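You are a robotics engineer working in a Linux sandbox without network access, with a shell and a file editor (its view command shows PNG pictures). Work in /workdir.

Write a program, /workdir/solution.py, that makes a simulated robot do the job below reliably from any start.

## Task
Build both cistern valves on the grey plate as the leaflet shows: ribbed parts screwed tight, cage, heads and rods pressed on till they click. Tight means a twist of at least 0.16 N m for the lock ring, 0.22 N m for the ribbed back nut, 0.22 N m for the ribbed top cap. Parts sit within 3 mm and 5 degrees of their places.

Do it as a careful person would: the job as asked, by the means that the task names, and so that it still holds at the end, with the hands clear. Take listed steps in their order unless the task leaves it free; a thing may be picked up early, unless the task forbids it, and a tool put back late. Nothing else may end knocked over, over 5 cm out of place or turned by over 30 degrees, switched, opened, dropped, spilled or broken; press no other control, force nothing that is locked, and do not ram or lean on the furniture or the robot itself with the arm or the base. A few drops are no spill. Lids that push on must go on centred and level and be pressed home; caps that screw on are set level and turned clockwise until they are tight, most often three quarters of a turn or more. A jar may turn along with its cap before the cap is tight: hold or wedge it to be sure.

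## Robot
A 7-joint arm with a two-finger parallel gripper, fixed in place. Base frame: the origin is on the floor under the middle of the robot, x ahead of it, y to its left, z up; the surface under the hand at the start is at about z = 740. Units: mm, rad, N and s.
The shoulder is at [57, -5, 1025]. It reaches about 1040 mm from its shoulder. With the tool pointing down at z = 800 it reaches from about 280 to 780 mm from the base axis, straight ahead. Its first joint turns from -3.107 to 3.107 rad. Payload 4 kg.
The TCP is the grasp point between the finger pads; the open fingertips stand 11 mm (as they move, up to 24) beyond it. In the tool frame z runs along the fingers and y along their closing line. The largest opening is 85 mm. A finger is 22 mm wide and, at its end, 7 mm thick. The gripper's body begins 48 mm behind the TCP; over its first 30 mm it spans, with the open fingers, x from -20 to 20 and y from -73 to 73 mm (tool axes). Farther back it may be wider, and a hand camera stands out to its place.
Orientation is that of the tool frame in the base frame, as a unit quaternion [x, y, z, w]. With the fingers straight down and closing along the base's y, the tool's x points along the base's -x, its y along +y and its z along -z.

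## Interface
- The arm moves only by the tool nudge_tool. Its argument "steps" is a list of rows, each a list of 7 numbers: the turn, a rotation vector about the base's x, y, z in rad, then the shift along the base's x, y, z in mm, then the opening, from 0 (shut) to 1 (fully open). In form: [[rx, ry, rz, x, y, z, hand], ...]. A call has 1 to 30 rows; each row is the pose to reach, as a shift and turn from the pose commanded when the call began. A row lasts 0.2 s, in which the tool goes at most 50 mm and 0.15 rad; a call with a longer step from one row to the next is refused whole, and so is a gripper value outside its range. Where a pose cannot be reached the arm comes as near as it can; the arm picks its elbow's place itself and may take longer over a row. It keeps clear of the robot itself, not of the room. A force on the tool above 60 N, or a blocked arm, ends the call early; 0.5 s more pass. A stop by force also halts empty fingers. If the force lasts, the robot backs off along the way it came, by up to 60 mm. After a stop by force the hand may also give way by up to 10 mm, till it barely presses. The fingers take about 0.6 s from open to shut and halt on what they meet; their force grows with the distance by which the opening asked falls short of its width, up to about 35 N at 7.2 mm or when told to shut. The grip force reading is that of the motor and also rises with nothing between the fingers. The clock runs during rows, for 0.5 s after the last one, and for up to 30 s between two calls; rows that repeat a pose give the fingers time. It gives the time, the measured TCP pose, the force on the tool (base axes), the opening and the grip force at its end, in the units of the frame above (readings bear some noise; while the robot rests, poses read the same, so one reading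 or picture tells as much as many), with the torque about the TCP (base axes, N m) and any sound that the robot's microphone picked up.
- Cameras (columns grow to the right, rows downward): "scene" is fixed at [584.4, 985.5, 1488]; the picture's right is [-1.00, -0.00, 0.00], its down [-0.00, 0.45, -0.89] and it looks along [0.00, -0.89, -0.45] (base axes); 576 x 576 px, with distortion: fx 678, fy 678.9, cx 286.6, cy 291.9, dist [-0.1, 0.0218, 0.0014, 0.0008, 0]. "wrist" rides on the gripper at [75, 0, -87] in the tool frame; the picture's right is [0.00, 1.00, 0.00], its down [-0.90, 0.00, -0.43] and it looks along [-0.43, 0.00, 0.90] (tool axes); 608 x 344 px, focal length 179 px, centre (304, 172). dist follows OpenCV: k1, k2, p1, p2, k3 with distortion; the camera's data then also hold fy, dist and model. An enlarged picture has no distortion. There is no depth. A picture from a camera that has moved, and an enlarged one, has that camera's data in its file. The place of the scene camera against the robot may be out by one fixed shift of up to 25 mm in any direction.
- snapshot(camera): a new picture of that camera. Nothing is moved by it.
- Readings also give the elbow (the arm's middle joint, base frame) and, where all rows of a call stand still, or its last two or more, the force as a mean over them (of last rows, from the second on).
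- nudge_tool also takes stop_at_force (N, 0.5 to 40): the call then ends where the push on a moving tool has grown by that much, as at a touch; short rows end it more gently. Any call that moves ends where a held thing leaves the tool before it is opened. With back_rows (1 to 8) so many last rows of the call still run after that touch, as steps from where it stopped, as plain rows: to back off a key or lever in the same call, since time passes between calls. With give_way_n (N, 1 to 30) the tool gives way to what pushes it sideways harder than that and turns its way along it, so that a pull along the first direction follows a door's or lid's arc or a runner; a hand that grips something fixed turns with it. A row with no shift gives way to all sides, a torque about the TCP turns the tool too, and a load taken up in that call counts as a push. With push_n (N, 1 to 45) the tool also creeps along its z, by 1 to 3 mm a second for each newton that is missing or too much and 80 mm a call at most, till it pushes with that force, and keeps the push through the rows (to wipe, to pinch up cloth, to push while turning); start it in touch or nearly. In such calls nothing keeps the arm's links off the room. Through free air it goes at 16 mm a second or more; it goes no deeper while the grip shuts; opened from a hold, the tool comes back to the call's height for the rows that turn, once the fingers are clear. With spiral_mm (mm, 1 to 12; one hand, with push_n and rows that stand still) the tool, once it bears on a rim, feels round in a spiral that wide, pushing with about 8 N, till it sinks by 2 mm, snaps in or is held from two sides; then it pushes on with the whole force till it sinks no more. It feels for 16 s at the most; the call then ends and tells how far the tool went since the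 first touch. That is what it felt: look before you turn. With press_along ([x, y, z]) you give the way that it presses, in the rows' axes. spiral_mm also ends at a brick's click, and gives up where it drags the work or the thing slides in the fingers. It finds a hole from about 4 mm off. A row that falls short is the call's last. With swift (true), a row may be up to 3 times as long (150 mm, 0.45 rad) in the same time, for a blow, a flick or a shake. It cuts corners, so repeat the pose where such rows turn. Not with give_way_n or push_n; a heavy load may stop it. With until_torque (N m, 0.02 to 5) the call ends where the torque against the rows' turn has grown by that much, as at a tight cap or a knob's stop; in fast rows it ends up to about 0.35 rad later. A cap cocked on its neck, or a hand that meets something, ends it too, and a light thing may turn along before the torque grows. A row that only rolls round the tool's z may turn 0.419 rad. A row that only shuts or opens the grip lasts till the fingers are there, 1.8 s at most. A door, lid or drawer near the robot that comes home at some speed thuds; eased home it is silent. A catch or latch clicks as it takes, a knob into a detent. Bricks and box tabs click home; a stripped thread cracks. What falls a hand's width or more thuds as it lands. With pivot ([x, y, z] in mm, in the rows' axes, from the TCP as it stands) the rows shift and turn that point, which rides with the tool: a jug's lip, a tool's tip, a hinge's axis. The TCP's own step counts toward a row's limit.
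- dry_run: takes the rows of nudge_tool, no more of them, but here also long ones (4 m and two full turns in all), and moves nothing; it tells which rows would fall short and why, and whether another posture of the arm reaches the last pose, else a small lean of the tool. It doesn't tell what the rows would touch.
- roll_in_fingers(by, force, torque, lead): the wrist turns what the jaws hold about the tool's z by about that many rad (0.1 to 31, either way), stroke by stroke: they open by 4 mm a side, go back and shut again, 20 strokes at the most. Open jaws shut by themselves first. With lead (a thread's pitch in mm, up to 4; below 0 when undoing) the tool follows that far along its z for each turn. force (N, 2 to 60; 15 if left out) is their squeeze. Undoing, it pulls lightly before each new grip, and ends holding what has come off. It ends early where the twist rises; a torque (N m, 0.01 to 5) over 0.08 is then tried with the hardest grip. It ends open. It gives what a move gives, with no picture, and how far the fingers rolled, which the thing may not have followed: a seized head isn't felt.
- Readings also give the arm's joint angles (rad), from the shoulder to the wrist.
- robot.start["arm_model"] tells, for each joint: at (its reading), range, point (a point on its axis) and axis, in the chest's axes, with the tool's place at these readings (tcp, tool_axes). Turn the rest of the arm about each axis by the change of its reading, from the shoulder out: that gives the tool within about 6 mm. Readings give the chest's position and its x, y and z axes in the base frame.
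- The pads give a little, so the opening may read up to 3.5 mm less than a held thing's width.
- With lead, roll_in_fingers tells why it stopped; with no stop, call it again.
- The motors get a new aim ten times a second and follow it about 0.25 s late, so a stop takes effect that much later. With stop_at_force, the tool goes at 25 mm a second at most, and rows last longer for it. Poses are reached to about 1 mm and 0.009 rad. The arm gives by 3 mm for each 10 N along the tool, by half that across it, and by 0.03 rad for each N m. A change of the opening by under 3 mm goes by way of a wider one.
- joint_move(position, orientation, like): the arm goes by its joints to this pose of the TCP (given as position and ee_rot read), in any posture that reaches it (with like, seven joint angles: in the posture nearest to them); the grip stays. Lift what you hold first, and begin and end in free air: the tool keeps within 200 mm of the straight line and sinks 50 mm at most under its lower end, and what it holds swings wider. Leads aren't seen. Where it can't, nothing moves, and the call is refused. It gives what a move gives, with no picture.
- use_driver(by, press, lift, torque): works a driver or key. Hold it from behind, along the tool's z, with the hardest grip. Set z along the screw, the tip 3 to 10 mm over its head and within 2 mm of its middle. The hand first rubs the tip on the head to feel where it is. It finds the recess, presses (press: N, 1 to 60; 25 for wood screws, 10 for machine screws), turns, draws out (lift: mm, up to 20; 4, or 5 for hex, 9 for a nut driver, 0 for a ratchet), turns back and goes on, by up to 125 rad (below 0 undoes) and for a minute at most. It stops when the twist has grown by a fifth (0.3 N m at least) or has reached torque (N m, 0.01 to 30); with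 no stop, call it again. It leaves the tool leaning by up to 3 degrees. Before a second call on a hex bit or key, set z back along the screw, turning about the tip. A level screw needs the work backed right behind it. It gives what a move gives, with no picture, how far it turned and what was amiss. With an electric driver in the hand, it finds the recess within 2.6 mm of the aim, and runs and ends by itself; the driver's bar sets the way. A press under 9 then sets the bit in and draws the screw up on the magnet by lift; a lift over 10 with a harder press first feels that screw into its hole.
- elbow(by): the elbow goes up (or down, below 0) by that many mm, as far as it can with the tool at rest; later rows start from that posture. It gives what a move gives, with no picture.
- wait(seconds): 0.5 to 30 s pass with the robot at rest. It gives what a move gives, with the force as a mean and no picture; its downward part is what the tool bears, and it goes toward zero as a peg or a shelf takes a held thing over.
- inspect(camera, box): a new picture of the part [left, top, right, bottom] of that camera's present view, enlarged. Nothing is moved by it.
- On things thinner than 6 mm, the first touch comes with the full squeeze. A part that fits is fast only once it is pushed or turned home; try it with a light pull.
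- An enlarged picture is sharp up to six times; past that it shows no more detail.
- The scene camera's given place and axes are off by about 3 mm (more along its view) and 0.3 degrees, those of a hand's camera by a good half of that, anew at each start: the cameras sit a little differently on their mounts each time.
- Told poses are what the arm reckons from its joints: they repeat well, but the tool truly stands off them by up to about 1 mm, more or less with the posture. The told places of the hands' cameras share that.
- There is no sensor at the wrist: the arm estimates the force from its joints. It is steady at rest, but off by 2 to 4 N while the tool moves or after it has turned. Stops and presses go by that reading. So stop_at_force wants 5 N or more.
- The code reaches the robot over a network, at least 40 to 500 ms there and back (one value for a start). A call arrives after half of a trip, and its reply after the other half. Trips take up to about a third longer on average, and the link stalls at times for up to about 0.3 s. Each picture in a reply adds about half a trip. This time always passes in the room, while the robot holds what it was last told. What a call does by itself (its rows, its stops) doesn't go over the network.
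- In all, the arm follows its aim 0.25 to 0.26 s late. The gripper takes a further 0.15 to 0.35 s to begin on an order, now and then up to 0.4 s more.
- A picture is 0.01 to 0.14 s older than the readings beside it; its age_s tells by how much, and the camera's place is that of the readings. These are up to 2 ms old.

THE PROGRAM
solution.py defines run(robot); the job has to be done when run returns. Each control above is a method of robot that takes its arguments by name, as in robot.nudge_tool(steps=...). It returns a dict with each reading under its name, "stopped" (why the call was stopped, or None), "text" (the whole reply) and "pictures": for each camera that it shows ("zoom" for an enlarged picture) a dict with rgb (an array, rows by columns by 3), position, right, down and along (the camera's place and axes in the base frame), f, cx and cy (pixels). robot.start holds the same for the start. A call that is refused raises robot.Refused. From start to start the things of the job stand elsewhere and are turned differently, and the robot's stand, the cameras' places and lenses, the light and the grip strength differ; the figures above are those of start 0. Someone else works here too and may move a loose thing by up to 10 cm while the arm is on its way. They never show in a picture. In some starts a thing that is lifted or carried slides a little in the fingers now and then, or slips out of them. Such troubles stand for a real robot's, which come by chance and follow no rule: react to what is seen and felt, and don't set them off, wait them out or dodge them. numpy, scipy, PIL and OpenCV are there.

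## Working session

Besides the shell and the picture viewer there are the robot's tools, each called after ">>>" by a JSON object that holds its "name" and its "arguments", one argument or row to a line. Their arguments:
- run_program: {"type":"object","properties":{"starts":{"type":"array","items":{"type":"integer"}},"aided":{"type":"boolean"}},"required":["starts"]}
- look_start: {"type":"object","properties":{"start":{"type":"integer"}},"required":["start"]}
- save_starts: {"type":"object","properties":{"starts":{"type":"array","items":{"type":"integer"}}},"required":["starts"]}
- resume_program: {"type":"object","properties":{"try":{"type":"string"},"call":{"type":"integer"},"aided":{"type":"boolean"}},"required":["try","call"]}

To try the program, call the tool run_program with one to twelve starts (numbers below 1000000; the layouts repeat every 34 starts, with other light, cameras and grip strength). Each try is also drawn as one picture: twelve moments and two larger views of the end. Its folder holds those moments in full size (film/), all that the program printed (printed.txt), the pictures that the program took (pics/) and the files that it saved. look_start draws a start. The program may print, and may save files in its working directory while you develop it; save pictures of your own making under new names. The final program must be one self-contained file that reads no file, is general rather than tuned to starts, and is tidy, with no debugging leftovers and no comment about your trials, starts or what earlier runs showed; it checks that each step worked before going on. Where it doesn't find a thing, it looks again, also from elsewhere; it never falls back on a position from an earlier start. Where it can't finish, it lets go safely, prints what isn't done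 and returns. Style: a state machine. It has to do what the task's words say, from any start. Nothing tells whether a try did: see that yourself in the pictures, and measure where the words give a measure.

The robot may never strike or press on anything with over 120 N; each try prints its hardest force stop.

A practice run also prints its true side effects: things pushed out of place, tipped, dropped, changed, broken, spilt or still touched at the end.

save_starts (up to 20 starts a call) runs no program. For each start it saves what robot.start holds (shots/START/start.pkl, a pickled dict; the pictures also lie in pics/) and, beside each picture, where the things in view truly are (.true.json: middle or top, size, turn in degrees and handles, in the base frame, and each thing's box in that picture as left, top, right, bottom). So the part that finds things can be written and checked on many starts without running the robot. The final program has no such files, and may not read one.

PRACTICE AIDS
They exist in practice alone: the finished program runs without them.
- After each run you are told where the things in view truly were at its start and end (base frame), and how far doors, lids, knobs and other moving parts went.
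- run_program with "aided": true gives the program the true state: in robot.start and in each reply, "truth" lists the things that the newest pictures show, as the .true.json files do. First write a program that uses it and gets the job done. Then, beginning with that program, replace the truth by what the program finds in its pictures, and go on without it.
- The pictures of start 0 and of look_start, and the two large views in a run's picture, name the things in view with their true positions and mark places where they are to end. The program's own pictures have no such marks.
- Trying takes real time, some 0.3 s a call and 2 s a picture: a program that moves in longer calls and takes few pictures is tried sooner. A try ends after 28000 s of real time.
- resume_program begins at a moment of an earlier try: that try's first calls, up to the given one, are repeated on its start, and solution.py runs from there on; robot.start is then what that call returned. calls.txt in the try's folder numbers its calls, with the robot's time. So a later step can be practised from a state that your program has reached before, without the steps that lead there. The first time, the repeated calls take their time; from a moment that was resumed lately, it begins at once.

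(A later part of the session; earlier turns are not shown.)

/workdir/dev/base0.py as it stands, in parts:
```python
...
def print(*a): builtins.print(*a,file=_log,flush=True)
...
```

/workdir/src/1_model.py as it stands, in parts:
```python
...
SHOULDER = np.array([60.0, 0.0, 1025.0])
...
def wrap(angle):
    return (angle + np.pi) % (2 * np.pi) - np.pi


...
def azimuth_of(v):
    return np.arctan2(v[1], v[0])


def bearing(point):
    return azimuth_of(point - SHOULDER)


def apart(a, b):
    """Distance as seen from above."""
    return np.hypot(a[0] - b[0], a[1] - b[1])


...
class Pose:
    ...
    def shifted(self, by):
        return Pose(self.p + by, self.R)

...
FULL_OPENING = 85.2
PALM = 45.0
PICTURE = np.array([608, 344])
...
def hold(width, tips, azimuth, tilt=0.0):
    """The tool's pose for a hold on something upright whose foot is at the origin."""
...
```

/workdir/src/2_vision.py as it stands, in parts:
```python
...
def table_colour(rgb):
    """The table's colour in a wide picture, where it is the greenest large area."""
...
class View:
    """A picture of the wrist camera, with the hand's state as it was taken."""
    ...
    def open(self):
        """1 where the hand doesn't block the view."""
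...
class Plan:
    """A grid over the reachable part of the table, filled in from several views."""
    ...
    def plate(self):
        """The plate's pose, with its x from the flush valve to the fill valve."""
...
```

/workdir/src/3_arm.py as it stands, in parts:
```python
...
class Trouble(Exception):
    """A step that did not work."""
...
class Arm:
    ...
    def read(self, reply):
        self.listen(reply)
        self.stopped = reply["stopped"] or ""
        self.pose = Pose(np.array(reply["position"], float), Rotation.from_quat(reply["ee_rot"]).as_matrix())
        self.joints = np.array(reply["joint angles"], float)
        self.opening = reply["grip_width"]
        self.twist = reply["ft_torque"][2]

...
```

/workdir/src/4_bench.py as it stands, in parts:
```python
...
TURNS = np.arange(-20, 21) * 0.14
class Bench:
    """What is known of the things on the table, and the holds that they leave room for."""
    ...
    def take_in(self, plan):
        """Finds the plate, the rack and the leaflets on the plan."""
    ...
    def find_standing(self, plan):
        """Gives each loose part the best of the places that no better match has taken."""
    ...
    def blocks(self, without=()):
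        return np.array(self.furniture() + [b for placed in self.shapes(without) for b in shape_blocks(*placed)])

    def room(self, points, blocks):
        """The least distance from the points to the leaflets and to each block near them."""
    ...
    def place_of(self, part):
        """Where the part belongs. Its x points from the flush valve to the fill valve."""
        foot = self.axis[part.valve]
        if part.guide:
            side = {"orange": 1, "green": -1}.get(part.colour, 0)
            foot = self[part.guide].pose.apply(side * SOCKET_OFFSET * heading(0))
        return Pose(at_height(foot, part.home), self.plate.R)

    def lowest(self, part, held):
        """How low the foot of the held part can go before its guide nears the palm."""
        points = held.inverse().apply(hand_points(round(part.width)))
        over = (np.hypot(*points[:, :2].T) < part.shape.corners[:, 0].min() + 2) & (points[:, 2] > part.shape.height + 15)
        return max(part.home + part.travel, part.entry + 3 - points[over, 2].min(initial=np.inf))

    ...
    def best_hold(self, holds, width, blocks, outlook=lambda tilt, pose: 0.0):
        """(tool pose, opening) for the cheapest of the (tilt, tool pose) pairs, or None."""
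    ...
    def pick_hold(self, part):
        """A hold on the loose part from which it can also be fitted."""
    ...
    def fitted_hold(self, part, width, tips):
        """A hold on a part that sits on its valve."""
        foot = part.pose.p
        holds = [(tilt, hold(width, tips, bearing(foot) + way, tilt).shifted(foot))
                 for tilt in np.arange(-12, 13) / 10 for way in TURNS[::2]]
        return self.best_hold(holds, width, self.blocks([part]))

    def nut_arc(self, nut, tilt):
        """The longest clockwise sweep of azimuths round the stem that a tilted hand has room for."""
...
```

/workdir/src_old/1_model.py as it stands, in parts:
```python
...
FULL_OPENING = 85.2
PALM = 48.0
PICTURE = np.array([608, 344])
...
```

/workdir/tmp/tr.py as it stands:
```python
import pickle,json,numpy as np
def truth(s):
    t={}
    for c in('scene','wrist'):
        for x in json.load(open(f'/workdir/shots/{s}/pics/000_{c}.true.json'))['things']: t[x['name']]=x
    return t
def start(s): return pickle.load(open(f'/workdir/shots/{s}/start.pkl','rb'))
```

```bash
        part = self.part
        view = self.look(part.pose.apply(part.shape.points), reaches[0] + 4)
        seen = face_sockets([view], part, fit_shape([view], part.shape, part.pose, SLIDE, reaches))
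        score, off = likeness([view], part, seen), seen.p - part.pose.p
        show(view, part, seen, "loose", score, off)  #dev
        if score < SEEN:
            return None
        part.pose = seen
        return off

    # ------------------------------------------------------------ finding things

    def survey(self):
        plan = self.scan(self.tries(State.SURVEY))
        if not self.bench.take_in(plan):
            return State.SURVEY
        self.bench.find_standing(plan)
        return State.CALIBRATE

    def calibrate(self):
        """Looks at both bare posts from all sides, to find them and the camera's true place."""
        bench, sightings = self.bench, []
        for index, (valve, shape) in enumerate((("flush", SEAT), ("fill", STEM))):
            foot = bench.axis[valve]
            for angle, height in zip((-2.3, -0.8, 0.8, 2.3), (175,) * 4 if index else (180, 250) * 2):
                view, = self.look_round(at_height(foot, height), foot + shape.points, 10, [-angle if index else angle])
                sightings.append((view, shape, index))
        mount, (flush, fill) = calibrate(sightings, [bench.axis["flush"], bench.axis["fill"]])
        support = np.mean([edge_support(view, shape, Pose((flush, fill)[i])) for view, shape, i in sightings])
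        log("cal", mount[:3], np.degrees(mount[3:]), flush, fill, apart(flush, fill), bench.axis, support)
        for v, s, i in sightings: dump(v, ("seat", "stem")[i], Pose((flush, fill)[i]), "cal")  #dev
        if support < 0.4 or abs(apart(flush, fill) - VALVE_SPACING) > 2:
            return State.SURVEY
        self.arm.mount, bench.axis = mount, {"flush": flush, "fill": fill}
        bench.plate = Pose((flush + fill) / 2, turn(azimuth_of(fill - flush) * UP))
        return State.CHOOSE

    def choose(self):
        if not self.bench.loose:
            return State.PARK
        self.part = self.bench.loose[0]
        return State.APPROACH if self.part.pose else State.SEARCH

    def search(self):
        """Finds all loose parts anew, and the wanted one in whatever attitude it has."""
        bench, part = self.bench, self.part
        plan = self.scan(self.tries(State.SEARCH) + 1)
        bench.find_standing(plan)
        spots = [part.middle] if part.pose else []
        spots += [spot for spot in plan.patches(part, bench.unexplained(plan, part), 3)
                  if not spots or apart(spot, spots[0]) > 25]
        best = (SEEN + 0.06, None)
        for spot in spots:
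            views = self.look_round(spot + (part.shape.extent + 110) * UP, spot, part.shape.extent + 25, (-2, 0, 2))
            found = tumbled_pose(views, part, spot)
            for view in views: show(view, part, found[1], "tumbled", found[0], found[1].lean)  #dev
            best = max(best, found, key=lambda fit: fit[0])
            if best[0] > 0.5:
                break
        part.pose = best[1]
        if part.pose is None:
            return State.SEARCH
        if part.reversible and part.pose.R[:, 2] @ (2 * UP - heading(bearing(part.pose.p))) < 0:
            part.pose = part.pose.turned(np.pi * part.pose.R[:, 0], part.middle)
        if part.pose.lean < 0.1 and part.pose.p[2] < TABLE + 4:
            part.pose = Pose(at_height(part.middle, 0), turn(azimuth_of(part.pose.R[:, 0]) * UP))
        return State.APPROACH

    # ------------------------------------------------------------ fetching a part

    def approach(self):
        part, choice = self.part, self.bench.pick_hold(self.part)
        if choice is None:
            return State.SEARCH
        self.grasp, opening = choice
        self.travel(self.over(self.grasp, 45), opening)
        off = self.sight_loose((8, 4, 2, 1))
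        if off is None:
            return State.SEARCH
        self.grasp = self.grasp.shifted(off)
        return State.PICK if np.linalg.norm(off) < 5 else State.APPROACH

    def over(self, tool, gap):
        """The tool's pose raised till its fingertips are that far above the part."""
        top = self.part.pose.apply(self.part.shape.points)[:, 2].max()
        return tool.shifted((top + gap - tool.apply(hand_points(round(self.part.width)))[:, 2].min()) * UP)

    def pick(self):
        arm, part, opening = self.arm, self.part, self.arm.order
        if not arm.move(self.grasp, 5, stop_at_force=TOUCH + 1):
            return State.APPROACH
        off = self.sight_loose((4, 2, 1))
        if off is None or np.linalg.norm(off) > 3:
            return State.APPROACH
        arm.grip(0)
        if not -5 < arm.opening - part.width < 3:
            arm.grip(opening)
            return State.SEARCH
        self.held = arm.pose.inverse() @ part.pose
        self.held.p[1] = 0
        peek(self, "gripped")  #dev
        arm.rise(25, 10)
        self.check_grip()
        return State.CARRY

    def carry(self):
        place = self.bench.placing(self.part, self.held)[1]
        self.travel(Pose(at_height(place.p, self.part.entry + 20), place.R) @ self.held.inverse())
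        return State.LINE_UP

    def line_up(self):
        """Sees how the part sits in the fingers, and brings it upright just over its guide."""
        arm, part = self.arm, self.part
        guess = arm.pose @ self.held
        view = self.look(guess.apply(part.shape.points), 12)
        seen = fit_shape([view], part.shape, guess, SPIN if part.name == "rod head" else SLIDE)
        show(view, part, seen, "held", likeness([view], part, seen), (seen.p - guess.p) @ arm.pose.R)  #dev
        self.held = arm.pose.inverse() @ seen
        axes = (arm.aim @ self.held).R
        yaw = azimuth_of(axes[:, 0])
        place = self.bench.place_of(part)
        if part.name != "rod head" or abs(wrap(yaw - azimuth_of(place.R[:, 0]))) > 0.12:
            place.R = turn(yaw * UP)
        ahead, aside = NUDGES[self.tries(State.LINE_UP) - 1]
        nudge = ahead * np.cross(UP, arm.aim.R[:, 1]) + aside * arm.aim.R[:, 1]
        arm.move(Pose(at_height(place.p + nudge, part.entry + 7), place.R) @ self.held.inverse(), 6)
        self.check_grip()
        return State.INSERT

    def insert(self):
        """Lowers the part along its guide as far as the hand can follow."""
        arm, part = self.arm, self.part
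        low = self.bench.lowest(part, self.held)
        if low > part.home + part.travel or part.fixing == "screw":
            goal = low + 1.5
        else:
            goal = low - (10 if part.fixing == "click" else 1)
        for _ in range(3):
            before = self.foot()
            arm.rise(goal - before, 3, stop_at_force=TOUCH)
            self.check_grip()
            log("insert foot", self.foot(), "low", low)
            if self.foot() < low + 3:
                return State.CLICK if part.fixing == "click" else State.RELEASE
            if before - self.foot() < 1:
                break
        peek(self, "blocked")  #dev
        arm.rise(part.entry + 14 - self.foot(), 5)
        self.check_grip()
        return State.LINE_UP

    def clicks_missing(self):
        return sum(part.fixing == "click" for part in self.bench.parts
                   if part.fitted or part is self.part) - self.arm.clicks

    def press(self, force, travel=0.0):
        """Pushes straight down with that force and eases off again."""
        arm, way = self.arm, way_down(self.arm.aim)
        bottom = arm.aim.shifted(-travel * UP)
        arm.push([between(arm.aim, bottom, share) for share in np.clip(np.arange(-3, 11) / 4, 0, 1)], force, way)
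        arm.ease([arm.aim] * 12, way)

    def click(self):
        part = self.part
        for force in (24, 30) if part.travel else (10, 15):
            if self.clicks_missing() > 0:
                self.press(force, max(self.foot() - part.home, 0))
        return State.RELEASE

    def release(self):
        arm, part = self.arm, self.part
        yaw = azimuth_of((arm.pose @ self.held).R[:, 0])
        part.pose, part.fitted, self.held = Pose(self.bench.place_of(part).p, turn(yaw * UP)), True, None
        arm.grip(part.width + 12)
        if part.fixing == "screw":
            part.pose = part.pose.shifted(part.travel * UP)
            return State.RUN_DOWN if part.span else State.WIND_NUT
        return State.CHECK

    def recover(self):
        """Lets a dropped part come to rest. Over its guide it may have fallen into place."""
        arm, part = self.arm, self.part
        place = self.bench.place_of(part)
        over_guide = apart((arm.pose @ self.held).p, place.p) < 15
        part.pose = self.held = None
        arm.wait(3)
        peek(self, "dropped")  #dev
        if over_guide:
            part.pose, part.fitted = place, True
        return State.CHECK if over_guide else State.SEARCH

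    # ------------------------------------------------------------ screwing and pressing

    def wind_nut(self):
        """Turns the back nut down the stem stroke by stroke, till the fingers slip on it."""
        arm, nut = self.arm, self.part
        axis, arc = self.bench.axis[nut.valve], self.bench.nut_arc(nut, NUT_TILT)
        if len(arc) < 4:
            raise Trouble("there is no room to turn the back nut")
        sweep, foot = arc[0] - arc[-1], nut.pose.p[2] - TABLE
        log("arc", arc[0] - bearing(axis), arc[-1] - bearing(axis))

        def at(azimuth):
            return hold(nut.width, nut.tips, azimuth, NUT_TILT).shifted(at_height(axis, foot))

        def swing_to(azimuth):
            angle = wrap(azimuth - azimuth_of(arm.aim.R[:, 0]))
            poses = [at(azimuth - share * angle) for share in np.linspace(1, 0, int(abs(angle) / 0.14) + 2)]
            arm.follow(poses + poses[-1:])

        easiest = min(arc, key=lambda azimuth: strain(at(azimuth).shifted(130 * UP)) + strain(at(azimuth)))
        self.travel(at(easiest), 58)
        tight = False
        for _ in range(int((foot - nut.home + 5) / nut.pitch * 2 * np.pi / sweep) + 2):
            swing_to(arc[0])
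            if abs(arm.joints[2]) > 0.15 and abs(arm.joints[2]) < 0.35:
                arm.jump(arm.aim)
            arm.grip(0)
            drop = min(sweep * nut.pitch / (2 * np.pi), foot - nut.home)
            if not arm.swing(-sweep, axis, 0.14, drop, until_torque=0.4) and foot < nut.home + 3:
                arm.grip(58)
                swing_to(arc[0])
                arm.grip(0)
                arm.swing(-min(sweep, 0.7), axis, 0.05)
                twist = arm.mean_twist()
                arm.grip(58)
                tight = twist - arm.mean_twist() > nut.torque
                log("twist", twist, tight)
            else:
                arm.grip(58)
            foot -= drop
            if tight:
                break
        swing_to(easiest)
        peek(self, "wound")  #dev
        nut.pose = Pose(at_height(axis, foot))
        return State.CHECK if tight else State.WIND_NUT

    def fingertips_on(self, part, azimuth=None):
        """Brings the fingertips just over the part's top."""
        top = part.pose.p + part.shape.solids[0][1][:, 1].max() * UP
        azimuth = bearing(top) if azimuth is None else azimuth
        pose = Pose(top + (tip_reach(part.span) + 1.5) * UP, tool_axes(azimuth))
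        self.travel(pose.shifted(7 * UP), part.span)
        return pose

    def rub_round(self, part, force, sweep):
        """Turns the part clockwise with fingertips that bear on its top.

        The load holds the part below it, which would otherwise turn along.
        """
        arm = self.arm
        middle = self.fingertips_on(part) if arm.order != part.span else arm.aim.shifted(-7 * UP)
        way = way_down(middle)
        arm.swing(sweep / 2, middle.p, 0.38)
        first = arm.aim.shifted(-7 * UP)
        arm.move(first, 3)
        turns = np.linspace(0, -sweep, max(int(sweep / 0.24), 10) + 2)
        arm.push([first] * 5 + [first.turned(a * UP, first.p) for a in np.r_[turns, -sweep]], force, way)
        twist = arm.mean_twist()
        arm.ease([arm.aim] * 8, way)
        sunk = middle.p[2] - 0.8 - arm.pose.p[2]
        last = Pose(np.r_[middle.p[:2], arm.pose.p[2] + 7.8], first.turned(-sweep * UP, first.p).R)
        if not arm.move(last, 3):
            arm.move(last, 3)
        twist -= arm.mean_twist()
        arm.swing(sweep / 2, middle.p, 0.38)
        arm.jump(arm.aim)
        part.pose = part.pose.shifted(-sunk * UP)
        log("rub", force, sweep, "foot", part.pose.p[2] - TABLE, "twist", twist)
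        peek(self, "rubbed")  #dev
        return sunk, twist

    def run_down(self):
        part = self.part
        for stroke in range(8):
            sunk, _ = self.rub_round(part, 12, 4.75)
            if stroke >= 3 and part.pose.p[2] < TABLE + part.home + 0.6 or stroke > 3 and sunk < 0.5:
                break
        if part.pose.p[2] > TABLE + part.home + 2:
            return State.RUN_DOWN
        return State.TIGHTEN_RING if part.valve == "flush" else State.TIGHTEN_CAP

    def snap_cage(self):
        """Takes the cage by its top plate and lowers it till it clicks."""
        arm, cage = self.arm, self.bench["valve cage"]
        choice = self.bench.fitted_hold(cage, 60, 82)
        if choice is None:
            raise Trouble("there is no room to take hold of the cage")
        clicks = arm.clicks
        self.travel(*choice)
        arm.grip(0)
        for _ in range(6):
            if arm.clicks <= clicks:
                arm.move(arm.aim.shifted(way_down(arm.aim)))
        arm.grip(choice[1])

    def tighten_ring(self):
        """Twists the lock ring against the cage, which holds still only while it is snapped in."""
        arm, ring = self.arm, self.part
        if self.tries(State.TIGHTEN_RING) > 7:
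            _, twist = self.rub_round(ring, 28, 1.0)
            return State.CHECK if twist > ring.torque else State.TIGHTEN_RING
        if self.clicks_missing() > 0:
            self.snap_cage()
        foot = self.bench.place_of(ring).p
        pose = hold(ring.width, 2, bearing(foot)).shifted(foot)
        if arm.order > ring.width + 4:
            arm.move(pose, 5)
        else:
            self.travel(pose, ring.width + 12)
        arm.grip(ring.width + 5)
        arm.grip(ring.width - 6, 14)
        arm.wait(0.5)
        arm.swing(-0.6, foot, 0.05)
        twist = arm.mean_twist()
        arm.grip(ring.width + 14)
        twist -= arm.mean_twist()
        log("twist", twist, "missing", self.clicks_missing())
        peek(self, "twisted")  #dev
        return State.CHECK if twist > ring.torque else State.TIGHTEN_RING

    def tighten_cap(self):
        """Twists the cap while a push from the side wedges the inlet head on its stem."""
        arm, cap = self.arm, self.part
        foot = at_height(self.bench.axis[cap.valve], cap.home)
        side = heading(bearing(foot) + np.pi / 2)

        def at(angle, lean):
            upright = hold(cap.width, 0, bearing(foot) + angle).shifted(foot)
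            return upright.turned(lean * np.cross(UP, side), foot - 12 * UP)

        leans = np.linspace(0, 0.18, 8)
        self.travel(at(0.4, 0), cap.width + 16)
        arm.grip(0)
        arm.push([at(0.4, lean) for lean in leans] + [at(0.4, leans[-1])] * 5
                 + [at(angle, leans[-1]) for angle in np.r_[np.linspace(0.4, -0.4, 15), -0.4]], 27, side)
        twist = arm.mean_twist()
        peek(self, "wedged")  #dev
        if not arm.stopped:
            arm.ease([at(-0.4, lean) for lean in leans[::-1]] + [at(-0.4, 0)] * 4, side)
        arm.grip(cap.width + 18)
        twist -= arm.mean_twist()
        log("twist", twist)
        cap.pose = Pose(foot + UP)
        arm.move(self.fingertips_on(cap), 3)
        self.press(22, 1)
        return State.CHECK if twist > cap.torque else State.TIGHTEN_CAP

    def press_again(self):
        """Presses the snap joints of this valve in turn, the newest first, till none is open."""
        for part in self.bench.parts[::-1]:
            if part.fitted and part.fixing == "click" and part.valve == self.part.valve and self.clicks_missing() > 0:
                if part.name == "valve cage":
                    self.snap_cage()
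                else:
                    azimuth = azimuth_of(part.pose.R[:, 0])
                    azimuth += np.pi * (abs(wrap(azimuth - bearing(part.pose.p))) > np.pi / 2)
                    self.arm.move(self.fingertips_on(part, azimuth), 3)
                    self.press(28 if part.travel else 12, max(part.pose.p[2] - TABLE - part.home, 0))
        return State.CHECK

    # ------------------------------------------------------------ checking

    def check(self):
        """Looks from two sides whether the part sits at its place."""
        arm, part = self.arm, self.part
        place = self.bench.place_of(part)
        now = np.clip(posture(arm.aim)[6], -2, 2) * (abs(arm.aim.R[2, 0]) < 0.3)
        top = max(part.entry, part.home + part.shape.height)
        span = np.vstack([place.apply(part.shape.points) + lift * UP for lift in (0, 15)])
        if arm.order < 60:
            self.travel(Pose(at_height(place.p, top + 50), tool_axes(bearing(place.p) + now)), FULL_OPENING)
        views = self.look_round(at_height(place.p, top + 50), span, 8, [now, now - np.copysign(2, now)])
        fits = []
        for lift in np.arange(0, 15, 3):
            pose = face_sockets(views, part, place.shifted(lift * UP))
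            pose = fit_shape(views, part.shape, pose, SHIFT, (3, 2, 1))
            fits.append((np.mean([edge_support(view, part.shape, pose) for view in views]), pose))
        support, pose = max(fits, key=lambda fit: fit[0])
        proud = pose.p[2] - place.p[2]
        if abs(proud) < 2.5:
            pose = fit_shape(views, part.shape, pose.shifted(-proud * UP), SPIN, (2, 1))
        for view in views: show(view, part, pose, "check", support, proud, pose.p - place.p)  #dev
        if support < 0.25:
            part.pose, part.fitted = None, False
            return State.SEARCH
        part.pose = pose
        if self.clicks_missing() > 0:
            return State.PRESS_AGAIN
        if part.name == "rod head" and abs(turn_vector(pose.R @ place.R.T)[2]) > 0.04:
            return State.ALIGN
        return State.CHOOSE

    def align(self):
        """Turns the rod head till its orange socket faces the fill valve."""
        arm, head = self.arm, self.part
        angle = turn_vector(self.bench.plate.R @ head.pose.R.T)[2]
        self.travel(hold(head.width, 12, bearing(head.pose.p) - angle / 2).shifted(head.pose.p), head.width + 10)
        arm.grip(head.width - 6, 12)
        arm.wait(0.5)
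        arm.swing(angle, head.pose.p, 0.1)
        arm.grip(head.width + 14)
        return State.CHECK

    def park(self):
        above = at_height(self.bench.plate.p, 370) - 90 * heading(bearing(self.bench.plate.p))
        self.travel(within_reach(Pose(above, tool_axes(bearing(above)))), FULL_OPENING)
        peek(self, "parked")  #dev
        return State.DONE

    def let_go(self):
        """Sets a held part back where it stood and takes the hand away."""
        if self.held:
            self.travel(self.grasp.shifted(20 * UP))
            self.arm.move(self.grasp, 3, stop_at_force=TOUCH)
            self.held = None
        self.arm.grip(self.arm.opening + 12)
        self.arm.move(within_reach(Pose(at_height(self.arm.aim.p, 330), self.arm.aim.R)))


def run(robot):
    job = Job(robot)
    try:
        job.run()
    except (Trouble, robot.Refused) as trouble:
        log(traceback.format_exc())
        left = [part.name for part in job.bench.parts if not part.fitted or part is job.part]
        print(f"Stopped, since {trouble}. Not done: {', '.join(left)}.")
        try:
            job.let_go()
        except (Trouble, Dropped, robot.Refused) as trouble:
            print(f"The hand could not withdraw: {trouble}")
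    else:
        print("Both valves are built.")
EOF
cat > dev/shim.py <<'EOF'


# ======== DEV SHIM
import pickle, time, os, sys, traceback, gzip, base64
np.set_printoptions(suppress=True, precision=2, linewidth=250, legacy='1.25')
_log=open('log.txt','w'); _n=[0]; _truth={}; _t0=time.time(); _job=[None]
def log(*a):
    print(_n[0],*[('%.2f'%x if isinstance(x,float) else x) for x in a],file=_log,flush=True)
_known=('stopped','text','time_s','position','ee_rot','force','ft_torque','grip_width','grasp_force','joint angles','elbow','chest position','chest axes','pictures','truth','mean force',"joints allow a turn about the tool's z of",'taken','stops so far')
class Spy:
    def __init__(s,r): s.r=r; s.start=r.start; s.Refused=r.Refused
    def __getattr__(s,name):
        f=getattr(s.r,name)
        def g(**kw):
            try: r=f(**kw)
            except Exception as e:
                log('  !REFUSED',name,e,{k:v for k,v in kw.items() if k!='steps'}); raise
            _n[0]+=1
            for t in r.get('truth') or []: _truth[t['name']]=dict(t,n=_n[0])
            o={k:v for k,v in kw.items() if k not in('steps','position','orientation','like','camera','press_along')}
            if 'steps' in kw: o['n']=len(kw['steps']); o['last']=np.round(kw['steps'][-1],2).tolist()
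            if 'position' in r: log('  >',name[:5],o,r['position'],'F',r.get('mean force',r['force']),'T',r['ft_torque'],'w',r['grip_width'],r['grasp_force'],'q3,6,7',[round(r['joint angles'][i],2) for i in (2,5,6)],'t',r['time_s'],r['stopped'] or '',{k:v for k,v in r.items() if k not in _known and not k.startswith('stopped in')} or '')
            elif r.get('heard'): log('  > picture heard',r['heard'])
            return r
        return g
def err(part,pose):
    t=_truth.get(part.name)
    if not t: return ''
    return 'TRUE d %s foot %.0f yaw %.0f tilt %s%s'%(np.round(pose.apply(part.shape.middle)-t['centre'],1) if pose else t['centre'],t['foot_top_z'][0]-740,t['yaw'],t['tilt'],'' if t['n']>=_n[0]-4 else ' (old)')
def dump(view,name,pose,tag):
    pic=dict(rgb=cv2.imencode('.png',view.rgb[...,::-1])[1].tobytes(),f=view.f,cx=view.centre[0]+.5,cy=view.centre[1]+.5,position=view.told.p,right=view.told.R[:,0],down=view.told.R[:,1],along=view.told.R[:,2])
    j=_job[0]; P=lambda x: x and (x.p,x.R)
    with open('views.pkl','ab') as f: pickle.dump(dict(n=_n[0],pic=pic,tool=P(view.tool),opening=view.opening,table=view.table,name=name,pose=P(pose),tag=tag,truth=dict(_truth),held=P(j.held),axis=j.bench.axis,parts={p.name:(P(p.pose),p.fitted) for p in j.bench.parts}),f)
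_k=[0]
def show(view,part,pose,tag,*notes):
    im=view.rgb.copy(); _k[0]+=1
    if pose:
        P=pose.apply(part.shape.edges(pose.inverse().apply(view.eye),3)[0]); P=P[view.shows(P,part.shape)]
        for u in view.project(P): cv2.circle(im,tuple(np.round(np.clip(u,-9999,9999)*16).astype(int).tolist()),10,(255,0,255),-1,cv2.LINE_AA,4)
    cv2.putText(im,f'{_n[0]} {tag}',(130,16),0,.5,(255,255,0))
    cv2.imwrite(f'v{_n[0]:04d}_{_k[0]%10}_{tag}.jpg',im[:,112:-112,::-1])
    dump(view,part.name,pose,tag); log(tag,part.name,*notes,err(part,pose))
def peek(j,tag):
    if not _truth: return
    p=j.part; pose=j.arm.pose@j.held if j.held else p.pose
    view=j.look(pose.apply(p.shape.points),12) if pose and tag!='parked' else j.arm.picture((0,0,608,344))
    o={'lock ring':'valve cage','ribbed top cap':'inlet head'}.get(p.name)
    show(view,p,pose,tag,*(['REL',(_truth[p.name]['yaw']-_truth[o]['yaw'])%360,'base',_truth[o]['yaw'],_truth[o]['foot_top_z'][0]-740] if o else []))
def enter(j,state):
    log('==',state.name,j.part and j.part.name,j.tries(state),'clicks',j.arm.clicks,'real %.0f'%(time.time()-_t0))
    if j.bench.plate is None: return
    if state.name not in('CHOOSE','SEARCH','RECOVER','WIND_NUT','RUN_DOWN','TIGHTEN_RING','TIGHTEN_CAP','LINE_UP','PRESS_AGAIN','PARK'): return
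    b=j.bench; pl=b.plan; P=lambda x: x and (x.p,x.R)
    if not os.path.exists('plan.gz'):
        with gzip.open('plan.gz','wb') as f: pickle.dump((pl.points[:1,:1],pl.bare,pl.top,b.leaflets.astype(np.int16),b.free),f)
    st=dict(n=_n[0],state=state.name,part=j.part and j.part.name,held=P(j.held),grasp=P(j.grasp),parts=[(P(p.pose),p.fitted) for p in b.parts],plate=P(b.plate),rack=b.rack,axis=b.axis,
            mount=j.arm.mount,table=j.arm.table,aim=P(j.arm.aim),order=j.arm.order,clicks=j.arm.clicks)
    with open('states.pkl','ab') as f: pickle.dump(st,f)
def load_state(j,blob):
    st,plan=pickle.loads(gzip.decompress(base64.b64decode(blob))); b=j.bench
    P=lambda x: x and Pose(*x)
    for p,(pose,fitted) in zip(b.parts,st['parts']): p.pose,p.fitted=P(pose),fitted
    b.plate,b.rack,b.axis=P(st['plate']),st['rack'],st['axis']
    b.plan=Plan.__new__(Plan); b.plan.points,b.plan.bare,b.plan.top,b.leaflets,b.free=plan; b.plan.views=[]
    j.arm.mount,j.arm.table,j.arm.aim,j.arm.order,j.arm.clicks=st['mount'],st['table'],P(st['aim']),st['order'],st['clicks']
    j.part,j.held,j.grasp=st['part'] and b[st['part']],P(st['held']),P(st['grasp'])
    _n[0]+=st['n']; return State[st['state']]
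STATE=None
_run,_Jrun=run,Job.run
def _jrun(j):
    _job[0]=j; state=load_state(j,STATE) if STATE else State.SURVEY
    _Jrun(j,setup(j,state) or state)
def setup(j,state): pass
Job.run=_jrun
def run(robot):
    try: _run(Spy(robot))
    except Exception: log(traceback.format_exc()); print(traceback.format_exc()[-600:])
    log('END real %.0f'%(time.time()-_t0))
EOF
cat > build.sh <<'EOF'
#!/bin/bash
# build.sh            -> final solution.py (log()/#dev lines stripped)
# build.sh dev [extra.py|-] [run call]  -> with shim; optionally with the state saved at that call of that run
cd /workdir
if [ -z "$1" ]; then cat src/[1-9]_*.py | grep -v '#dev$' | grep -v '^ *log(' > solution.py
else cat src/[1-9]_*.py dev/shim.py > solution.py
  if [ -n "$2" ] && [ "$2" != - ]; then cat $2 >> solution.py; fi
  if [ -n "$3" ]; then python3 - $3 $4 >> solution.py <<'PY'
import sys,pickle,gzip,base64,glob
d=glob.glob(f'/workdir/runs/{sys.argv[1]}')[0]; f=open(d+'/states.pkl','rb')
while True:
    st=pickle.load(f)
    if st['n']==int(sys.argv[2]): break
print('STATE=%r'%base64.b64encode(gzip.compress(pickle.dumps((st,pickle.load(gzip.open(d+'/plan.gz')))))).decode())
PY
  fi
fi
python3 -m py_compile solution.py
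EOF
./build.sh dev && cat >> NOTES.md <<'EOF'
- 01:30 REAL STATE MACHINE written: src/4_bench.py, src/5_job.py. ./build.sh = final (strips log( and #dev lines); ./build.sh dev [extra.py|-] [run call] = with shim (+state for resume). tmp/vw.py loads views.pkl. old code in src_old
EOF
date
```

```text
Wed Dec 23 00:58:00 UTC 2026
```

```bash
cd /workdir/tmp && cat > pt.py <<'EOF'
from vw import *
exec(open('/workdir/src/4_bench.py').read())
from tr import truth,start
L=[]
def log(*a): L.append(a)
def err(*a): return ''
def load(s):
    tab=table_colour(start(s)['pictures']['wrist']['rgb'])
    return [View(z,Pose(np.array(z['tcp']),z['R']),85,tab,np.zeros(6)) for z in pickle.load(open(f'/workdir/runs/006_start{s}/shots.pkl','rb'))]
for s in map(int,sys.argv[1:]):
    t=time.time(); T=truth(s); b=Bench(); pl=Plan(load(s))
    if not b.take_in(pl): print(s,'no plate'); continue
    b.find_standing(pl); t1=time.time()
    print('##',s,'plate',b.plate.p,'r',[round(apart(a,SHOULDER)) for a in b.axis.values()],'rel yaw %.2f'%wrap(azimuth_of(b.plate.R[:,0])-bearing(b.plate.p)),'rack',b.rack is not None,'bad',[p.name for p in b.parts if p.pose is None or apart(p.pose.p,T[p.name]['centre'])>6],round(t1-t))
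    out=[]
    for p in b.parts:
        if p.pose:
            c=b.pick_hold(p); n=L[-1][1]
            if not n or n[0]>6: out.append('%s r%.0f %s'%(p.name,apart(p.pose.p,SHOULDER),n and np.round(n[:4],1)))
        p.pose=b.place_of(p); p.fitted=True
        if p.name=='ribbed back nut': a=b.nut_arc(p,.5); out.append('arc %s'%np.round(np.array(a)[[0,-1]]-bearing(p.pose.p),2))
        if p.name in('lock ring','rod head','orange push rod'): b.fitted_hold(b['valve cage'],60,82); n=L[-1][1]; out.append('cage %s'%(n and np.round(np.r_[n[:4],n[4][4:]],1)))
    print('  ','; '.join(out),round(time.time()-t1))
EOF
(python3 pt.py 1 4 6 8 > o1.txt 2>&1 &  python3 pt.py 10 13 17 19 > o2.txt 2>&1; wait); cat o1.txt o2.txt
```

```text
## 1 plate [354. 498. 740.] r [594, 567] rel yaw -1.83 rack True bad [] 9
   arc [2.52 0.42]; lock ring r801 [ 6.3  0.   0.4 16. ]; cage [15.4  0.4 -0.9 16.   1.8  0.7  0.6]; rod head r856 [11.4  0.   0.6 16. ]; cage [19.   1.8 -1.  16.   1.9  0.8  0.4]; cage [19.   1.8 -1.  16.   1.9  0.8  0.4] 5
## 4 plate [ 348. -429.  740.] r [510, 529] rel yaw -1.39 rack True bad [] 10
   arc [-0.84 -2.24]; inlet filter r792 [ 6.1  0.1  0.3 16. ]; cage [15.4  0.4 -0.9 16.   1.4  0.9  0.6]; cage [19.   1.8 -1.  16.   1.5  1.   0.4]; cage [19.   1.8 -1.  16.   1.5  1.   0.4] 5
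## 6 plate [ 534. -315.  740.] r [581, 562] rel yaw -1.75 rack True bad [] 9
   arc [2.52 0.42]; cage [15.4  0.4 -0.9 16.   1.8  0.7  0.6]; cage [19.   1.8 -1.  16.   1.9  0.9  0.4]; cage [19.   1.8 -1.  16.   1.9  0.9  0.4] 5
## 8 plate [ 567. -210.  740.] r [572, 530] rel yaw -1.98 rack True bad [] 9
   arc [-0.42 -1.54]; cage [15.4  0.4 -0.9 16.   1.8  0.7  0.5]; cage [19.   1.8 -1.  16.   1.9  0.9  0.4]; cage [19.   1.8 -1.  16.   1.9  0.9  0.4] 5
## 10 plate [ 495. -282.  740.] r [533, 509] rel yaw -1.80 rack True bad ['orange push rod'] 11
   arc [2.52 0.42]; cage [15.4  0.4 -0.9 16.   1.4  0.9  0.6]; cage [19.   1.8 -1.  16.   1.5  1.   0.5]; cage [19.   1.8 -1.  16.   1.5  1.   0.5] 5
## 13 plate [498. 282. 740.] r [513, 534] rel yaw -1.37 rack True bad [] 11
   arc [2.24 0.42]; cage [15.4  0.4 -0.9 16.   1.4  0.9  0.6]; cage [19.   1.8 -1.  16.   1.5  1.   0.4]; cage [19.   1.8 -1.  16.   1.5  1.   0.4] 4
## 17 plate [ 603. -243.  740.] r [615, 579] rel yaw -1.92 rack True bad [] 9
   flush seal r872 [ 9.8  0.   0.6 16. ]; arc [2.52 0.42]; inlet filter r596 [ 6.4  2.4 -0.2 16. ]; cage [15.5  0.4 -0.9 16.   1.7  0.7  0.7]; cage [19.   1.8 -1.  16.   1.8  0.8  0.5]; cage [19.   1.8 -1.  16.   1.8  0.8  0.5] 5
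## 19 plate [ 531. -318.  740.] r [581, 560] rel yaw -1.78 rack True bad [] 10
   arc [2.52 0.42]; overflow pipe r837 [ 8.1  0.   0.5 16. ]; cage [15.4  0.4 -0.9 16.   1.8  0.7  0.6]; cage [19.   1.8 -1.  16.   1.9  0.9  0.4]; cage [19.   1.8 -1.  16.   1.9  0.9  0.4] 4
```

```bash
cd /workdir && python3 - <<'EOF'
p='src/1_model.py'; s=open(p).read(); s=s.replace("PALM = 45.0","PALM = 48.0"); open(p,'w').write(s)
p='src/4_bench.py'; s=open(p).read()
s=s.replace("part.entry + 3 - points","part.entry + 5 - points")
s=s.replace('''        """A hold on a part that sits on its valve."""
        foot = part.pose.p
        holds = [(tilt, hold(width, tips, bearing(foot) + way, tilt).shifted(foot))
                 for tilt in np.arange(-12, 13) / 10 for way in TURNS[::2]]
        return self.best_hold(holds, width, self.blocks([part]))
''','''        """A hold on a part that sits on its valve, from straight above if there is room."""
        foot = part.pose.p
        for tilts in ([0.0], np.arange(-12, 13) / 10):
            holds = [(tilt, hold(width, tips, bearing(foot) + way, tilt).shifted(foot))
                     for tilt in tilts for way in TURNS[::2]]
            if choice := self.best_hold(holds, width, self.blocks([part])):
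                return choice
        raise Trouble(f"there is no room to take hold of the {part.name}")
''')
open(p,'w').write(s)
p='src/5_job.py'; s=open(p).read()
s=s.replace('''        if choice is None:
            raise Trouble("there is no room to take hold of the cage")
''','')
open(p,'w').write(s)
EOF
cat > tmp/S <<'EOF'
#!/bin/bash
# S run [from to [width]] : log without the calls
awk -v a=${2:-0} -v b=${3:-99999} '!($1 ~ /^[0-9]+$/) || ($1>=a && $1<=b)' /workdir/runs/$1/log.txt | grep -v '^[0-9]*   > ' | sed -e 's/  */ /g' -e 's/\[ /[/g' -e 's/array//g'| cut -c1-${4:-170}
EOF
chmod +x tmp/S; sed -i 's#runs/$1\*/log#runs/$1/log#' tmp/L; ./build.sh dev
```

```text
(no output)
```

>>> {"name": "run_program", "arguments": {
  "starts": [6,4],
  "aided": true
}}

```text
start 6: the program ran to its end; ended at 277 s after 117 calls; force stops 0; side effects: none; picture: runs/027_start6/film.png
truly, at the start (base frame, mm): flush seal middle [739.0, -167.0, 747.0], turned -125.0 degrees; overflow pipe middle [672.0, -351.0, 807.0], turned 99.0 degrees; weight ring middle [431.0, -180.0, 746.0], turned -45.0 degrees; yellow float middle [462.0, -250.0, 758.0], turned -168.0 degrees; rubber washer middle [289.0, -399.0, 744.0], turned 148.0 degrees; blue float middle [199.0, -672.0, 764.0], turned 131.0 degrees; inlet filter middle [142.0, -433.0, 758.0], turned -177.0 degrees; diaphragm plug middle [350.0, -304.0, 751.0], turned 51.0 degrees; valve cage middle [562.0, -178.0, 796.0], turned -151.0 degrees; lock ring middle [759.0, 29.0, 749.0], turned 72.0 degrees; rod head middle [599.0, 28.0, 758.0], turned 44.0 degrees; green push rod middle [292.0, -257.0, 768.0], turned 76.0 degrees; orange push rod middle [325.0, -447.0, 768.0], turned -92.0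 degrees; ribbed back nut middle [563.0, -434.0, 748.0], turned -166.0 degrees; inlet head middle [384.0, -460.0, 764.0], turned 157.0 degrees; ribbed top cap middle [300.0, -570.0, 748.0], turned -35.0 degrees
truly, at the end (base frame, mm): flush seal middle [739.0, -167.0, 747.0], turned -125.0 degrees; overflow pipe middle [672.0, -351.0, 807.0], turned 99.0 degrees; weight ring middle [431.0, -180.0, 746.0], turned -45.0 degrees; yellow float middle [462.0, -250.0, 758.0], turned -168.0 degrees; rubber washer middle [452.0, -375.0, 756.0], turned 179.0 degrees; blue float middle [199.0, -672.0, 764.0], turned 131.0 degrees; inlet filter middle [142.0, -433.0, 758.0], turned -177.0 degrees; diaphragm plug middle [350.0, -304.0, 751.0], turned 51.0 degrees; valve cage middle [562.0, -178.0, 796.0], turned -151.0 degrees; lock ring middle [759.0, 29.0, 749.0], turned 72.0 degrees; rod head middle [599.0, 28.0, 758.0], turned 44.0 degrees; green push rod middle [292.0, -257.0, 768.0], turned 76.0 degrees; orange push rod middle [325.0, -447.0, 768.0], turned -92.0 degrees; ribbed back nut middle [563.0, -434.0, 748.0], turned -166.0 degrees; inlet head middle [384.0, -460.0, 764.0], turned 157.0 degrees; ribbed top cap middle [300.0, -570.0, 748.0], turned -35.0 degrees
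Stopped, since it found no way there; nothing moved. Not done: rubber washer, flush seal, ribbed back nut, overflow pipe, blue float, weight ring, inlet filter, yellow float, inlet head, valve cage, lock ring, diaphragm plug, ribbed top cap, rod head, green push rod, orange push rod.

start 4: the program ran to its end; ended at 977 s after 553 calls; force stops 5, the hardest at 88 N; side effects: none; picture: runs/027_start4/film.png
truly, at the start (base frame, mm): flush seal middle [692.0, -86.0, 747.0], turned 115.0 degrees; overflow pipe middle [536.0, -427.0, 807.0], turned -172.0 degrees; weight ring middle [357.0, -151.0, 746.0], turned -86.0 degrees; yellow float middle [425.0, -533.0, 758.0], turned 62.0 degrees; rubber washer middle [188.0, -582.0, 744.0], turned 113.0 degrees; blue float middle [104.0, -400.0, 764.0], turned -116.0 degrees; inlet filter middle [179.0, -783.0, 758.0], turned 35.0 degrees; diaphragm plug middle [323.0, -309.0, 751.0], turned 29.0 degrees; valve cage middle [497.0, -269.0, 796.0], turned 55.0 degrees; lock ring middle [402.0, -245.0, 749.0], turned -151.0 degrees; rod head middle [527.0, -162.0, 758.0], turned -113.0 degrees; green push rod middle [150.0, -638.0, 768.0], turned -139.0 degrees; orange push rod middle [7.0, -498.0, 768.0], turned -18.0 degrees; ribbed back nut middle [203.0, -340.0, 748.0], turned 5.0 degrees; inlet head middle [255.0, -496.0, 764.0], turned 9.0 degrees; ribbed top cap middle [306.0, -579.0, 748.0], turned 58.0 degrees
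truly, at the end (base frame, mm): flush seal middle [389.0, -389.0, 779.0], turned 65.0 degrees; overflow pipe middle [389.0, -389.0, 843.0], turned -178.0 degrees; weight ring middle [388.0, -389.0, 786.0], turned -112.0 degrees; yellow float middle [389.0, -390.0, 810.0], turned 64.0 degrees; blue float middle [315.0, -463.0, 793.0], turned -104.0 degrees; diaphragm plug middle [323.0, -309.0, 751.0], turned 29.0 degrees; valve cage middle [389.0, -389.0, 820.0], turned -29.0 degrees; lock ring middle [389.0, -389.0, 876.0], turned 178.0 degrees; rod head middle [527.0, -162.0, 758.0], turned -113.0 degrees; green push rod middle [150.0, -638.0, 768.0], turned -139.0 degrees; orange push rod middle [7.0, -498.0, 768.0], turned -18.0 degrees; ribbed back nut middle [261.0, -411.0, 754.0], turned 7.0 degrees; inlet head middle [314.0, -463.0, 882.0], turned -100.0 degrees; ribbed top cap middle [306.0, -579.0, 748.0], turned 58.0 degrees; leaflet middle [589.0, -645.0, 873.0], turned -132.0 degrees
Stopped, since something stops the arm on its way. Not done: lock ring, diaphragm plug, ribbed top cap, rod head, green push rod, orange push rod.
```

```bash
cd /workdir; tmp/S 027_start6 | grep -v found; tmp/L 027_start6 44 62 200
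```

```text
2 == SURVEY None 1 clicks 0 real 2
27 == CALIBRATE None 1 clicks 0 real 46
43 cal [0.6 -0.98 2.02] [-0.15 0. -0. ] [565.35 -283.32 740. ] [491.26 -357.47 740. ] 104.82 {'flush': ([571.69, -281.45, 740. ]), 'fill': ([496.31, -354.55, 740. ])} 0.6
43 == CHOOSE None 1 clicks 0 real 87
43 == APPROACH rubber washer 1 clicks 0 real 87
43 hold (0.018622903880943367, 0.0, 0.0, 16, ([-1.05, 0.74, 0. , 1.8 , -0. , 0.6 , 0. ]))
47 loose rubber washer 0.71 [-0.43 1. 0. ] TRUE d [-0.6 -0. 0.1] foot 0 yaw 148 tilt 0
47 == PICK rubber washer 1 clicks 0 real 96
49 loose rubber washer 0.68 [0.17 0.08 0. ] TRUE d [-0.5 0.1 0.1] foot 0 yaw 148 tilt 0
51 gripped rubber washer TRUE d [0.6 0.1 -0.9] foot 0 yaw 149 tilt 1
52 == CARRY rubber washer 1 clicks 0 real 104
55 == RECOVER rubber washer 1 clicks 0 real 112
57 dropped rubber washer TRUE d [452.0, -375.0, 756.0] foot 12 yaw 179 tilt 0
57 == CHECK rubber washer 1 clicks 0 real 116
64 check rubber washer 0.16 11.75 [0.2 -0.23 11.75] TRUE d [39.5 17.3 19.9] foot 12 yaw 179 tilt 0
64 check rubber washer 0.16 11.75 [0.2 -0.23 11.75] TRUE d [39.5 17.3 19.9] foot 12 yaw 179 tilt 0
64 == SEARCH rubber washer 1 clicks 0 real 127
101 tumbled rubber washer 0.36 2.40 TRUE d [480.6 648.8 -15.1] foot 12 yaw 179 tilt 0
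101 tumbled rubber washer 0.36 2.40 TRUE d [480.6 648.8 -15.1] foot 12 yaw 179 tilt 0
101 tumbled rubber washer 0.36 2.40 TRUE d [480.6 648.8 -15.1] foot 12 yaw 179 tilt 0
113 tumbled rubber washer 0.23 0.93 TRUE d [426.6 711.4 -3.3] foot 12 yaw 179 tilt 0
113 tumbled rubber washer 0.23 0.93 TRUE d [426.6 711.4 -3.3] foot 12 yaw 179 tilt 0
113 tumbled rubber washer 0.23 0.93 TRUE d [426.6 711.4 -3.3] foot 12 yaw 179 tilt 0
114 Traceback (most recent call last):
 File "solution.py", line 1621, in run
 job.run()
 ~~~~~~~^^
 File "solution.py", line 1703, in _jrun
 _Jrun(j,setup(j,state) or state)
 ~~~~~^^^^^^^^^^^^^^^^^^^^^^^^^^^
 File "solution.py", line 1109, in run
 state = getattr(self, state.name.lower())()
 File "solution.py", line 1252, in search
 views = self.look_round(spot + (part.shape.extent + 110) * UP, spot, part.shape.extent + 25, (-2, 0, 2))
 File "solution.py", line 1168, in look_round
 self.travel(within_reach(Pose(centre, tool_axes(bearing(centre) + angle))))
 ~~~~~~~~~~~^^^^^^^^^^^^^^^^^^^^^^^^^^^^^^^^^^^^^^^^^^^^^^^^^^^^^^^^^^^^^^^^
 File "solution.py", line 1131, in travel
 arrived = self.cross(goal, opening)
 File "solution.py", line 1153, in cross
 if not arm.jump(down[-1]):
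 ~~~~~~~~^^^^^^^^^^
 File "solution.py", line 806, in jump
 self.read(self.robot.joint_move(position=pose.p.tolist(), like=posture(pose).tolist(),
 ~~~~~~~~~~~~~~~~~~~~~^^^^^^^^^^^^^^^^^^^^^^^^^^^^^^^^^^^^^^^^^^^^^^^^^^^^^^^
 orientation=Rotation.from_matrix(pose.R).as_quat().tolist()))
 ^^^^^^^^^^^^^^^^^^^^^^^^^^^^^^^^^^^^^^^^^^^^^^^^^^^^^^^^^^^^
 File "solution.py", line 1646, in g
 try: r=f(**kw)
 ~^^^^^^
 ~~~~~~~~~~~~^^

116 END real 242
44   > joint {} [288.9,-400.5,907.0] F [2.0,0.3,1.0] T [-0.03,0.13,-0.08] w 85.20 0.10 q3,6,7 [-0.01,0.97,-0.01] t 110.10  
45   > nudge {n:1,last:[0,0,0,0,0,0,0.59]} [288.9,-400.4,906.7] F [1.95,0.52,0.66] T [-0.07,0.19,-0.1] w 50.40 0.00 q3,6,7 [-0.01,0.97,-0.01] t 111.80  
46   > nudge {n:6,last:[0,0,0,0,0,-90,0.59]} [289.1,-399.9,816.6] F [1.4,-0.2,1.7] T [0.13,0.13,-0.02] w 49.90 0.00 q3,6,7 [-0,0.73,-0.0] t 114.00  
47 loose rubber washer 0.71 [-0.43  1.    0.  ] TRUE d [-0.6 -0.   0.1] foot 0 yaw 148 tilt 0
47 == PICK rubber washer 1 clicks 0 real 96
48   > nudge {saf:8,n:12,last:[0,0,0,-0.43,1.0,-51.3,0.59]} [288.3,-398.5,765.4] F [-0.6,-0.4,1.6] T [-0.02,-0.08,0.21] w 49.90 0.10 q3,6,7 [0,0.59,0.0] t 118.10  
49 loose rubber washer 0.68 [0.17 0.08 0.  ] TRUE d [-0.5  0.1  0.1] foot 0 yaw 148 tilt 0
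50   > nudge {n:1,last:[0,0,0,0,0,0,0.0]} [288.4,-398.6,765.5] F [-0.42,-0.34,1.22] T [0.02,-0.02,0.22] w 33.10 33.60 q3,6,7 [0,0.59,0.0] t 120.40  
51 gripped rubber washer TRUE d [ 0.6  0.1 -0.9] foot 0 yaw 149 tilt 1
52   > nudge {n:4,last:[0,0,0,0,0,25.0,0.0]} [288.4,-398.7,790.2] F [-0.2,-0.7,-1.2] T [0.02,0.03,-0.09] w 33.10 34.00 q3,6,7 [0,0.65,0.0] t 122.80  
52 == CARRY rubber washer 1 clicks 0 real 104
53   > nudge {n:6,last:[0,0,0,0,0,120,0.0]} [288.1,-399.0,910.4] F [0.8,-0.7,-0.6] T [0.07,0.11,0.03] w 33.10 33.30 q3,6,7 [0.01,0.98,0.01] t 125.10  
54   > joint {} [491.3,-356.9,920.3] F [-0.2,-0.6,0.4] T [0.03,-0.14,0.12] w 0.00 26.90 q3,6,7 [0.01,1.18,-0.06] t 128.00 the held thing left the tool; the commanded pose is now the measured one {hear
55   > wait {seconds:0.8} [491.3,-357.0,920.3] F [-0.16,-0.48,0.33] T [0,-0.12,0.14] w 0.00 27.30 q3,6,7 [0.01,1.18,-0.06] t 129.70  
55 == RECOVER rubber washer 1 clicks 0 real 112
56   > wait {seconds:3} [491.3,-357.0,920.4] F [-0.09,-0.22,0.43] T [-0.05,-0.13,0.17] w 0.00 27.10 q3,6,7 [0.01,1.18,-0.06] t 133.70  
57 dropped rubber washer TRUE d [452.0,-375.0,756.0] foot 12 yaw 179 tilt 0
57 == CHECK rubber washer 1 clicks 0 real 116
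58   > joint {} [491.2,-356.9,920.3] F [-0.6,-1.3,-0.2] T [0.15,-0.22,0.15] w 0.00 27.20 q3,6,7 [0.01,1.18,-0.06] t 135.50 the held thing left the tool; the commanded pose is now the measured one 
59   > joint {} [491.3,-357.9,925.1] F [1.1,-1.6,-0.2] T [0.13,0.07,0.08] w 0.00 26.70 q3,6,7 [0.01,1.19,-0.06] t 136.90  
60   > nudge {n:1,last:[0,0,0,0,0,0,1.0]} [491.4,-357.7,924.9] F [1.03,-1.7,-0.16] T [0.12,0.04,0.09] w 85.20 0.00 q3,6,7 [0.01,1.19,-0.06] t 138.80  
61   > joint {} [491.4,-357.7,924.9] F [1.2,-1.7,-0.5] T [0.14,0.08,0.09] w 85.20 0.00 q3,6,7 [0.01,1.19,-0.06] t 140.00  
```

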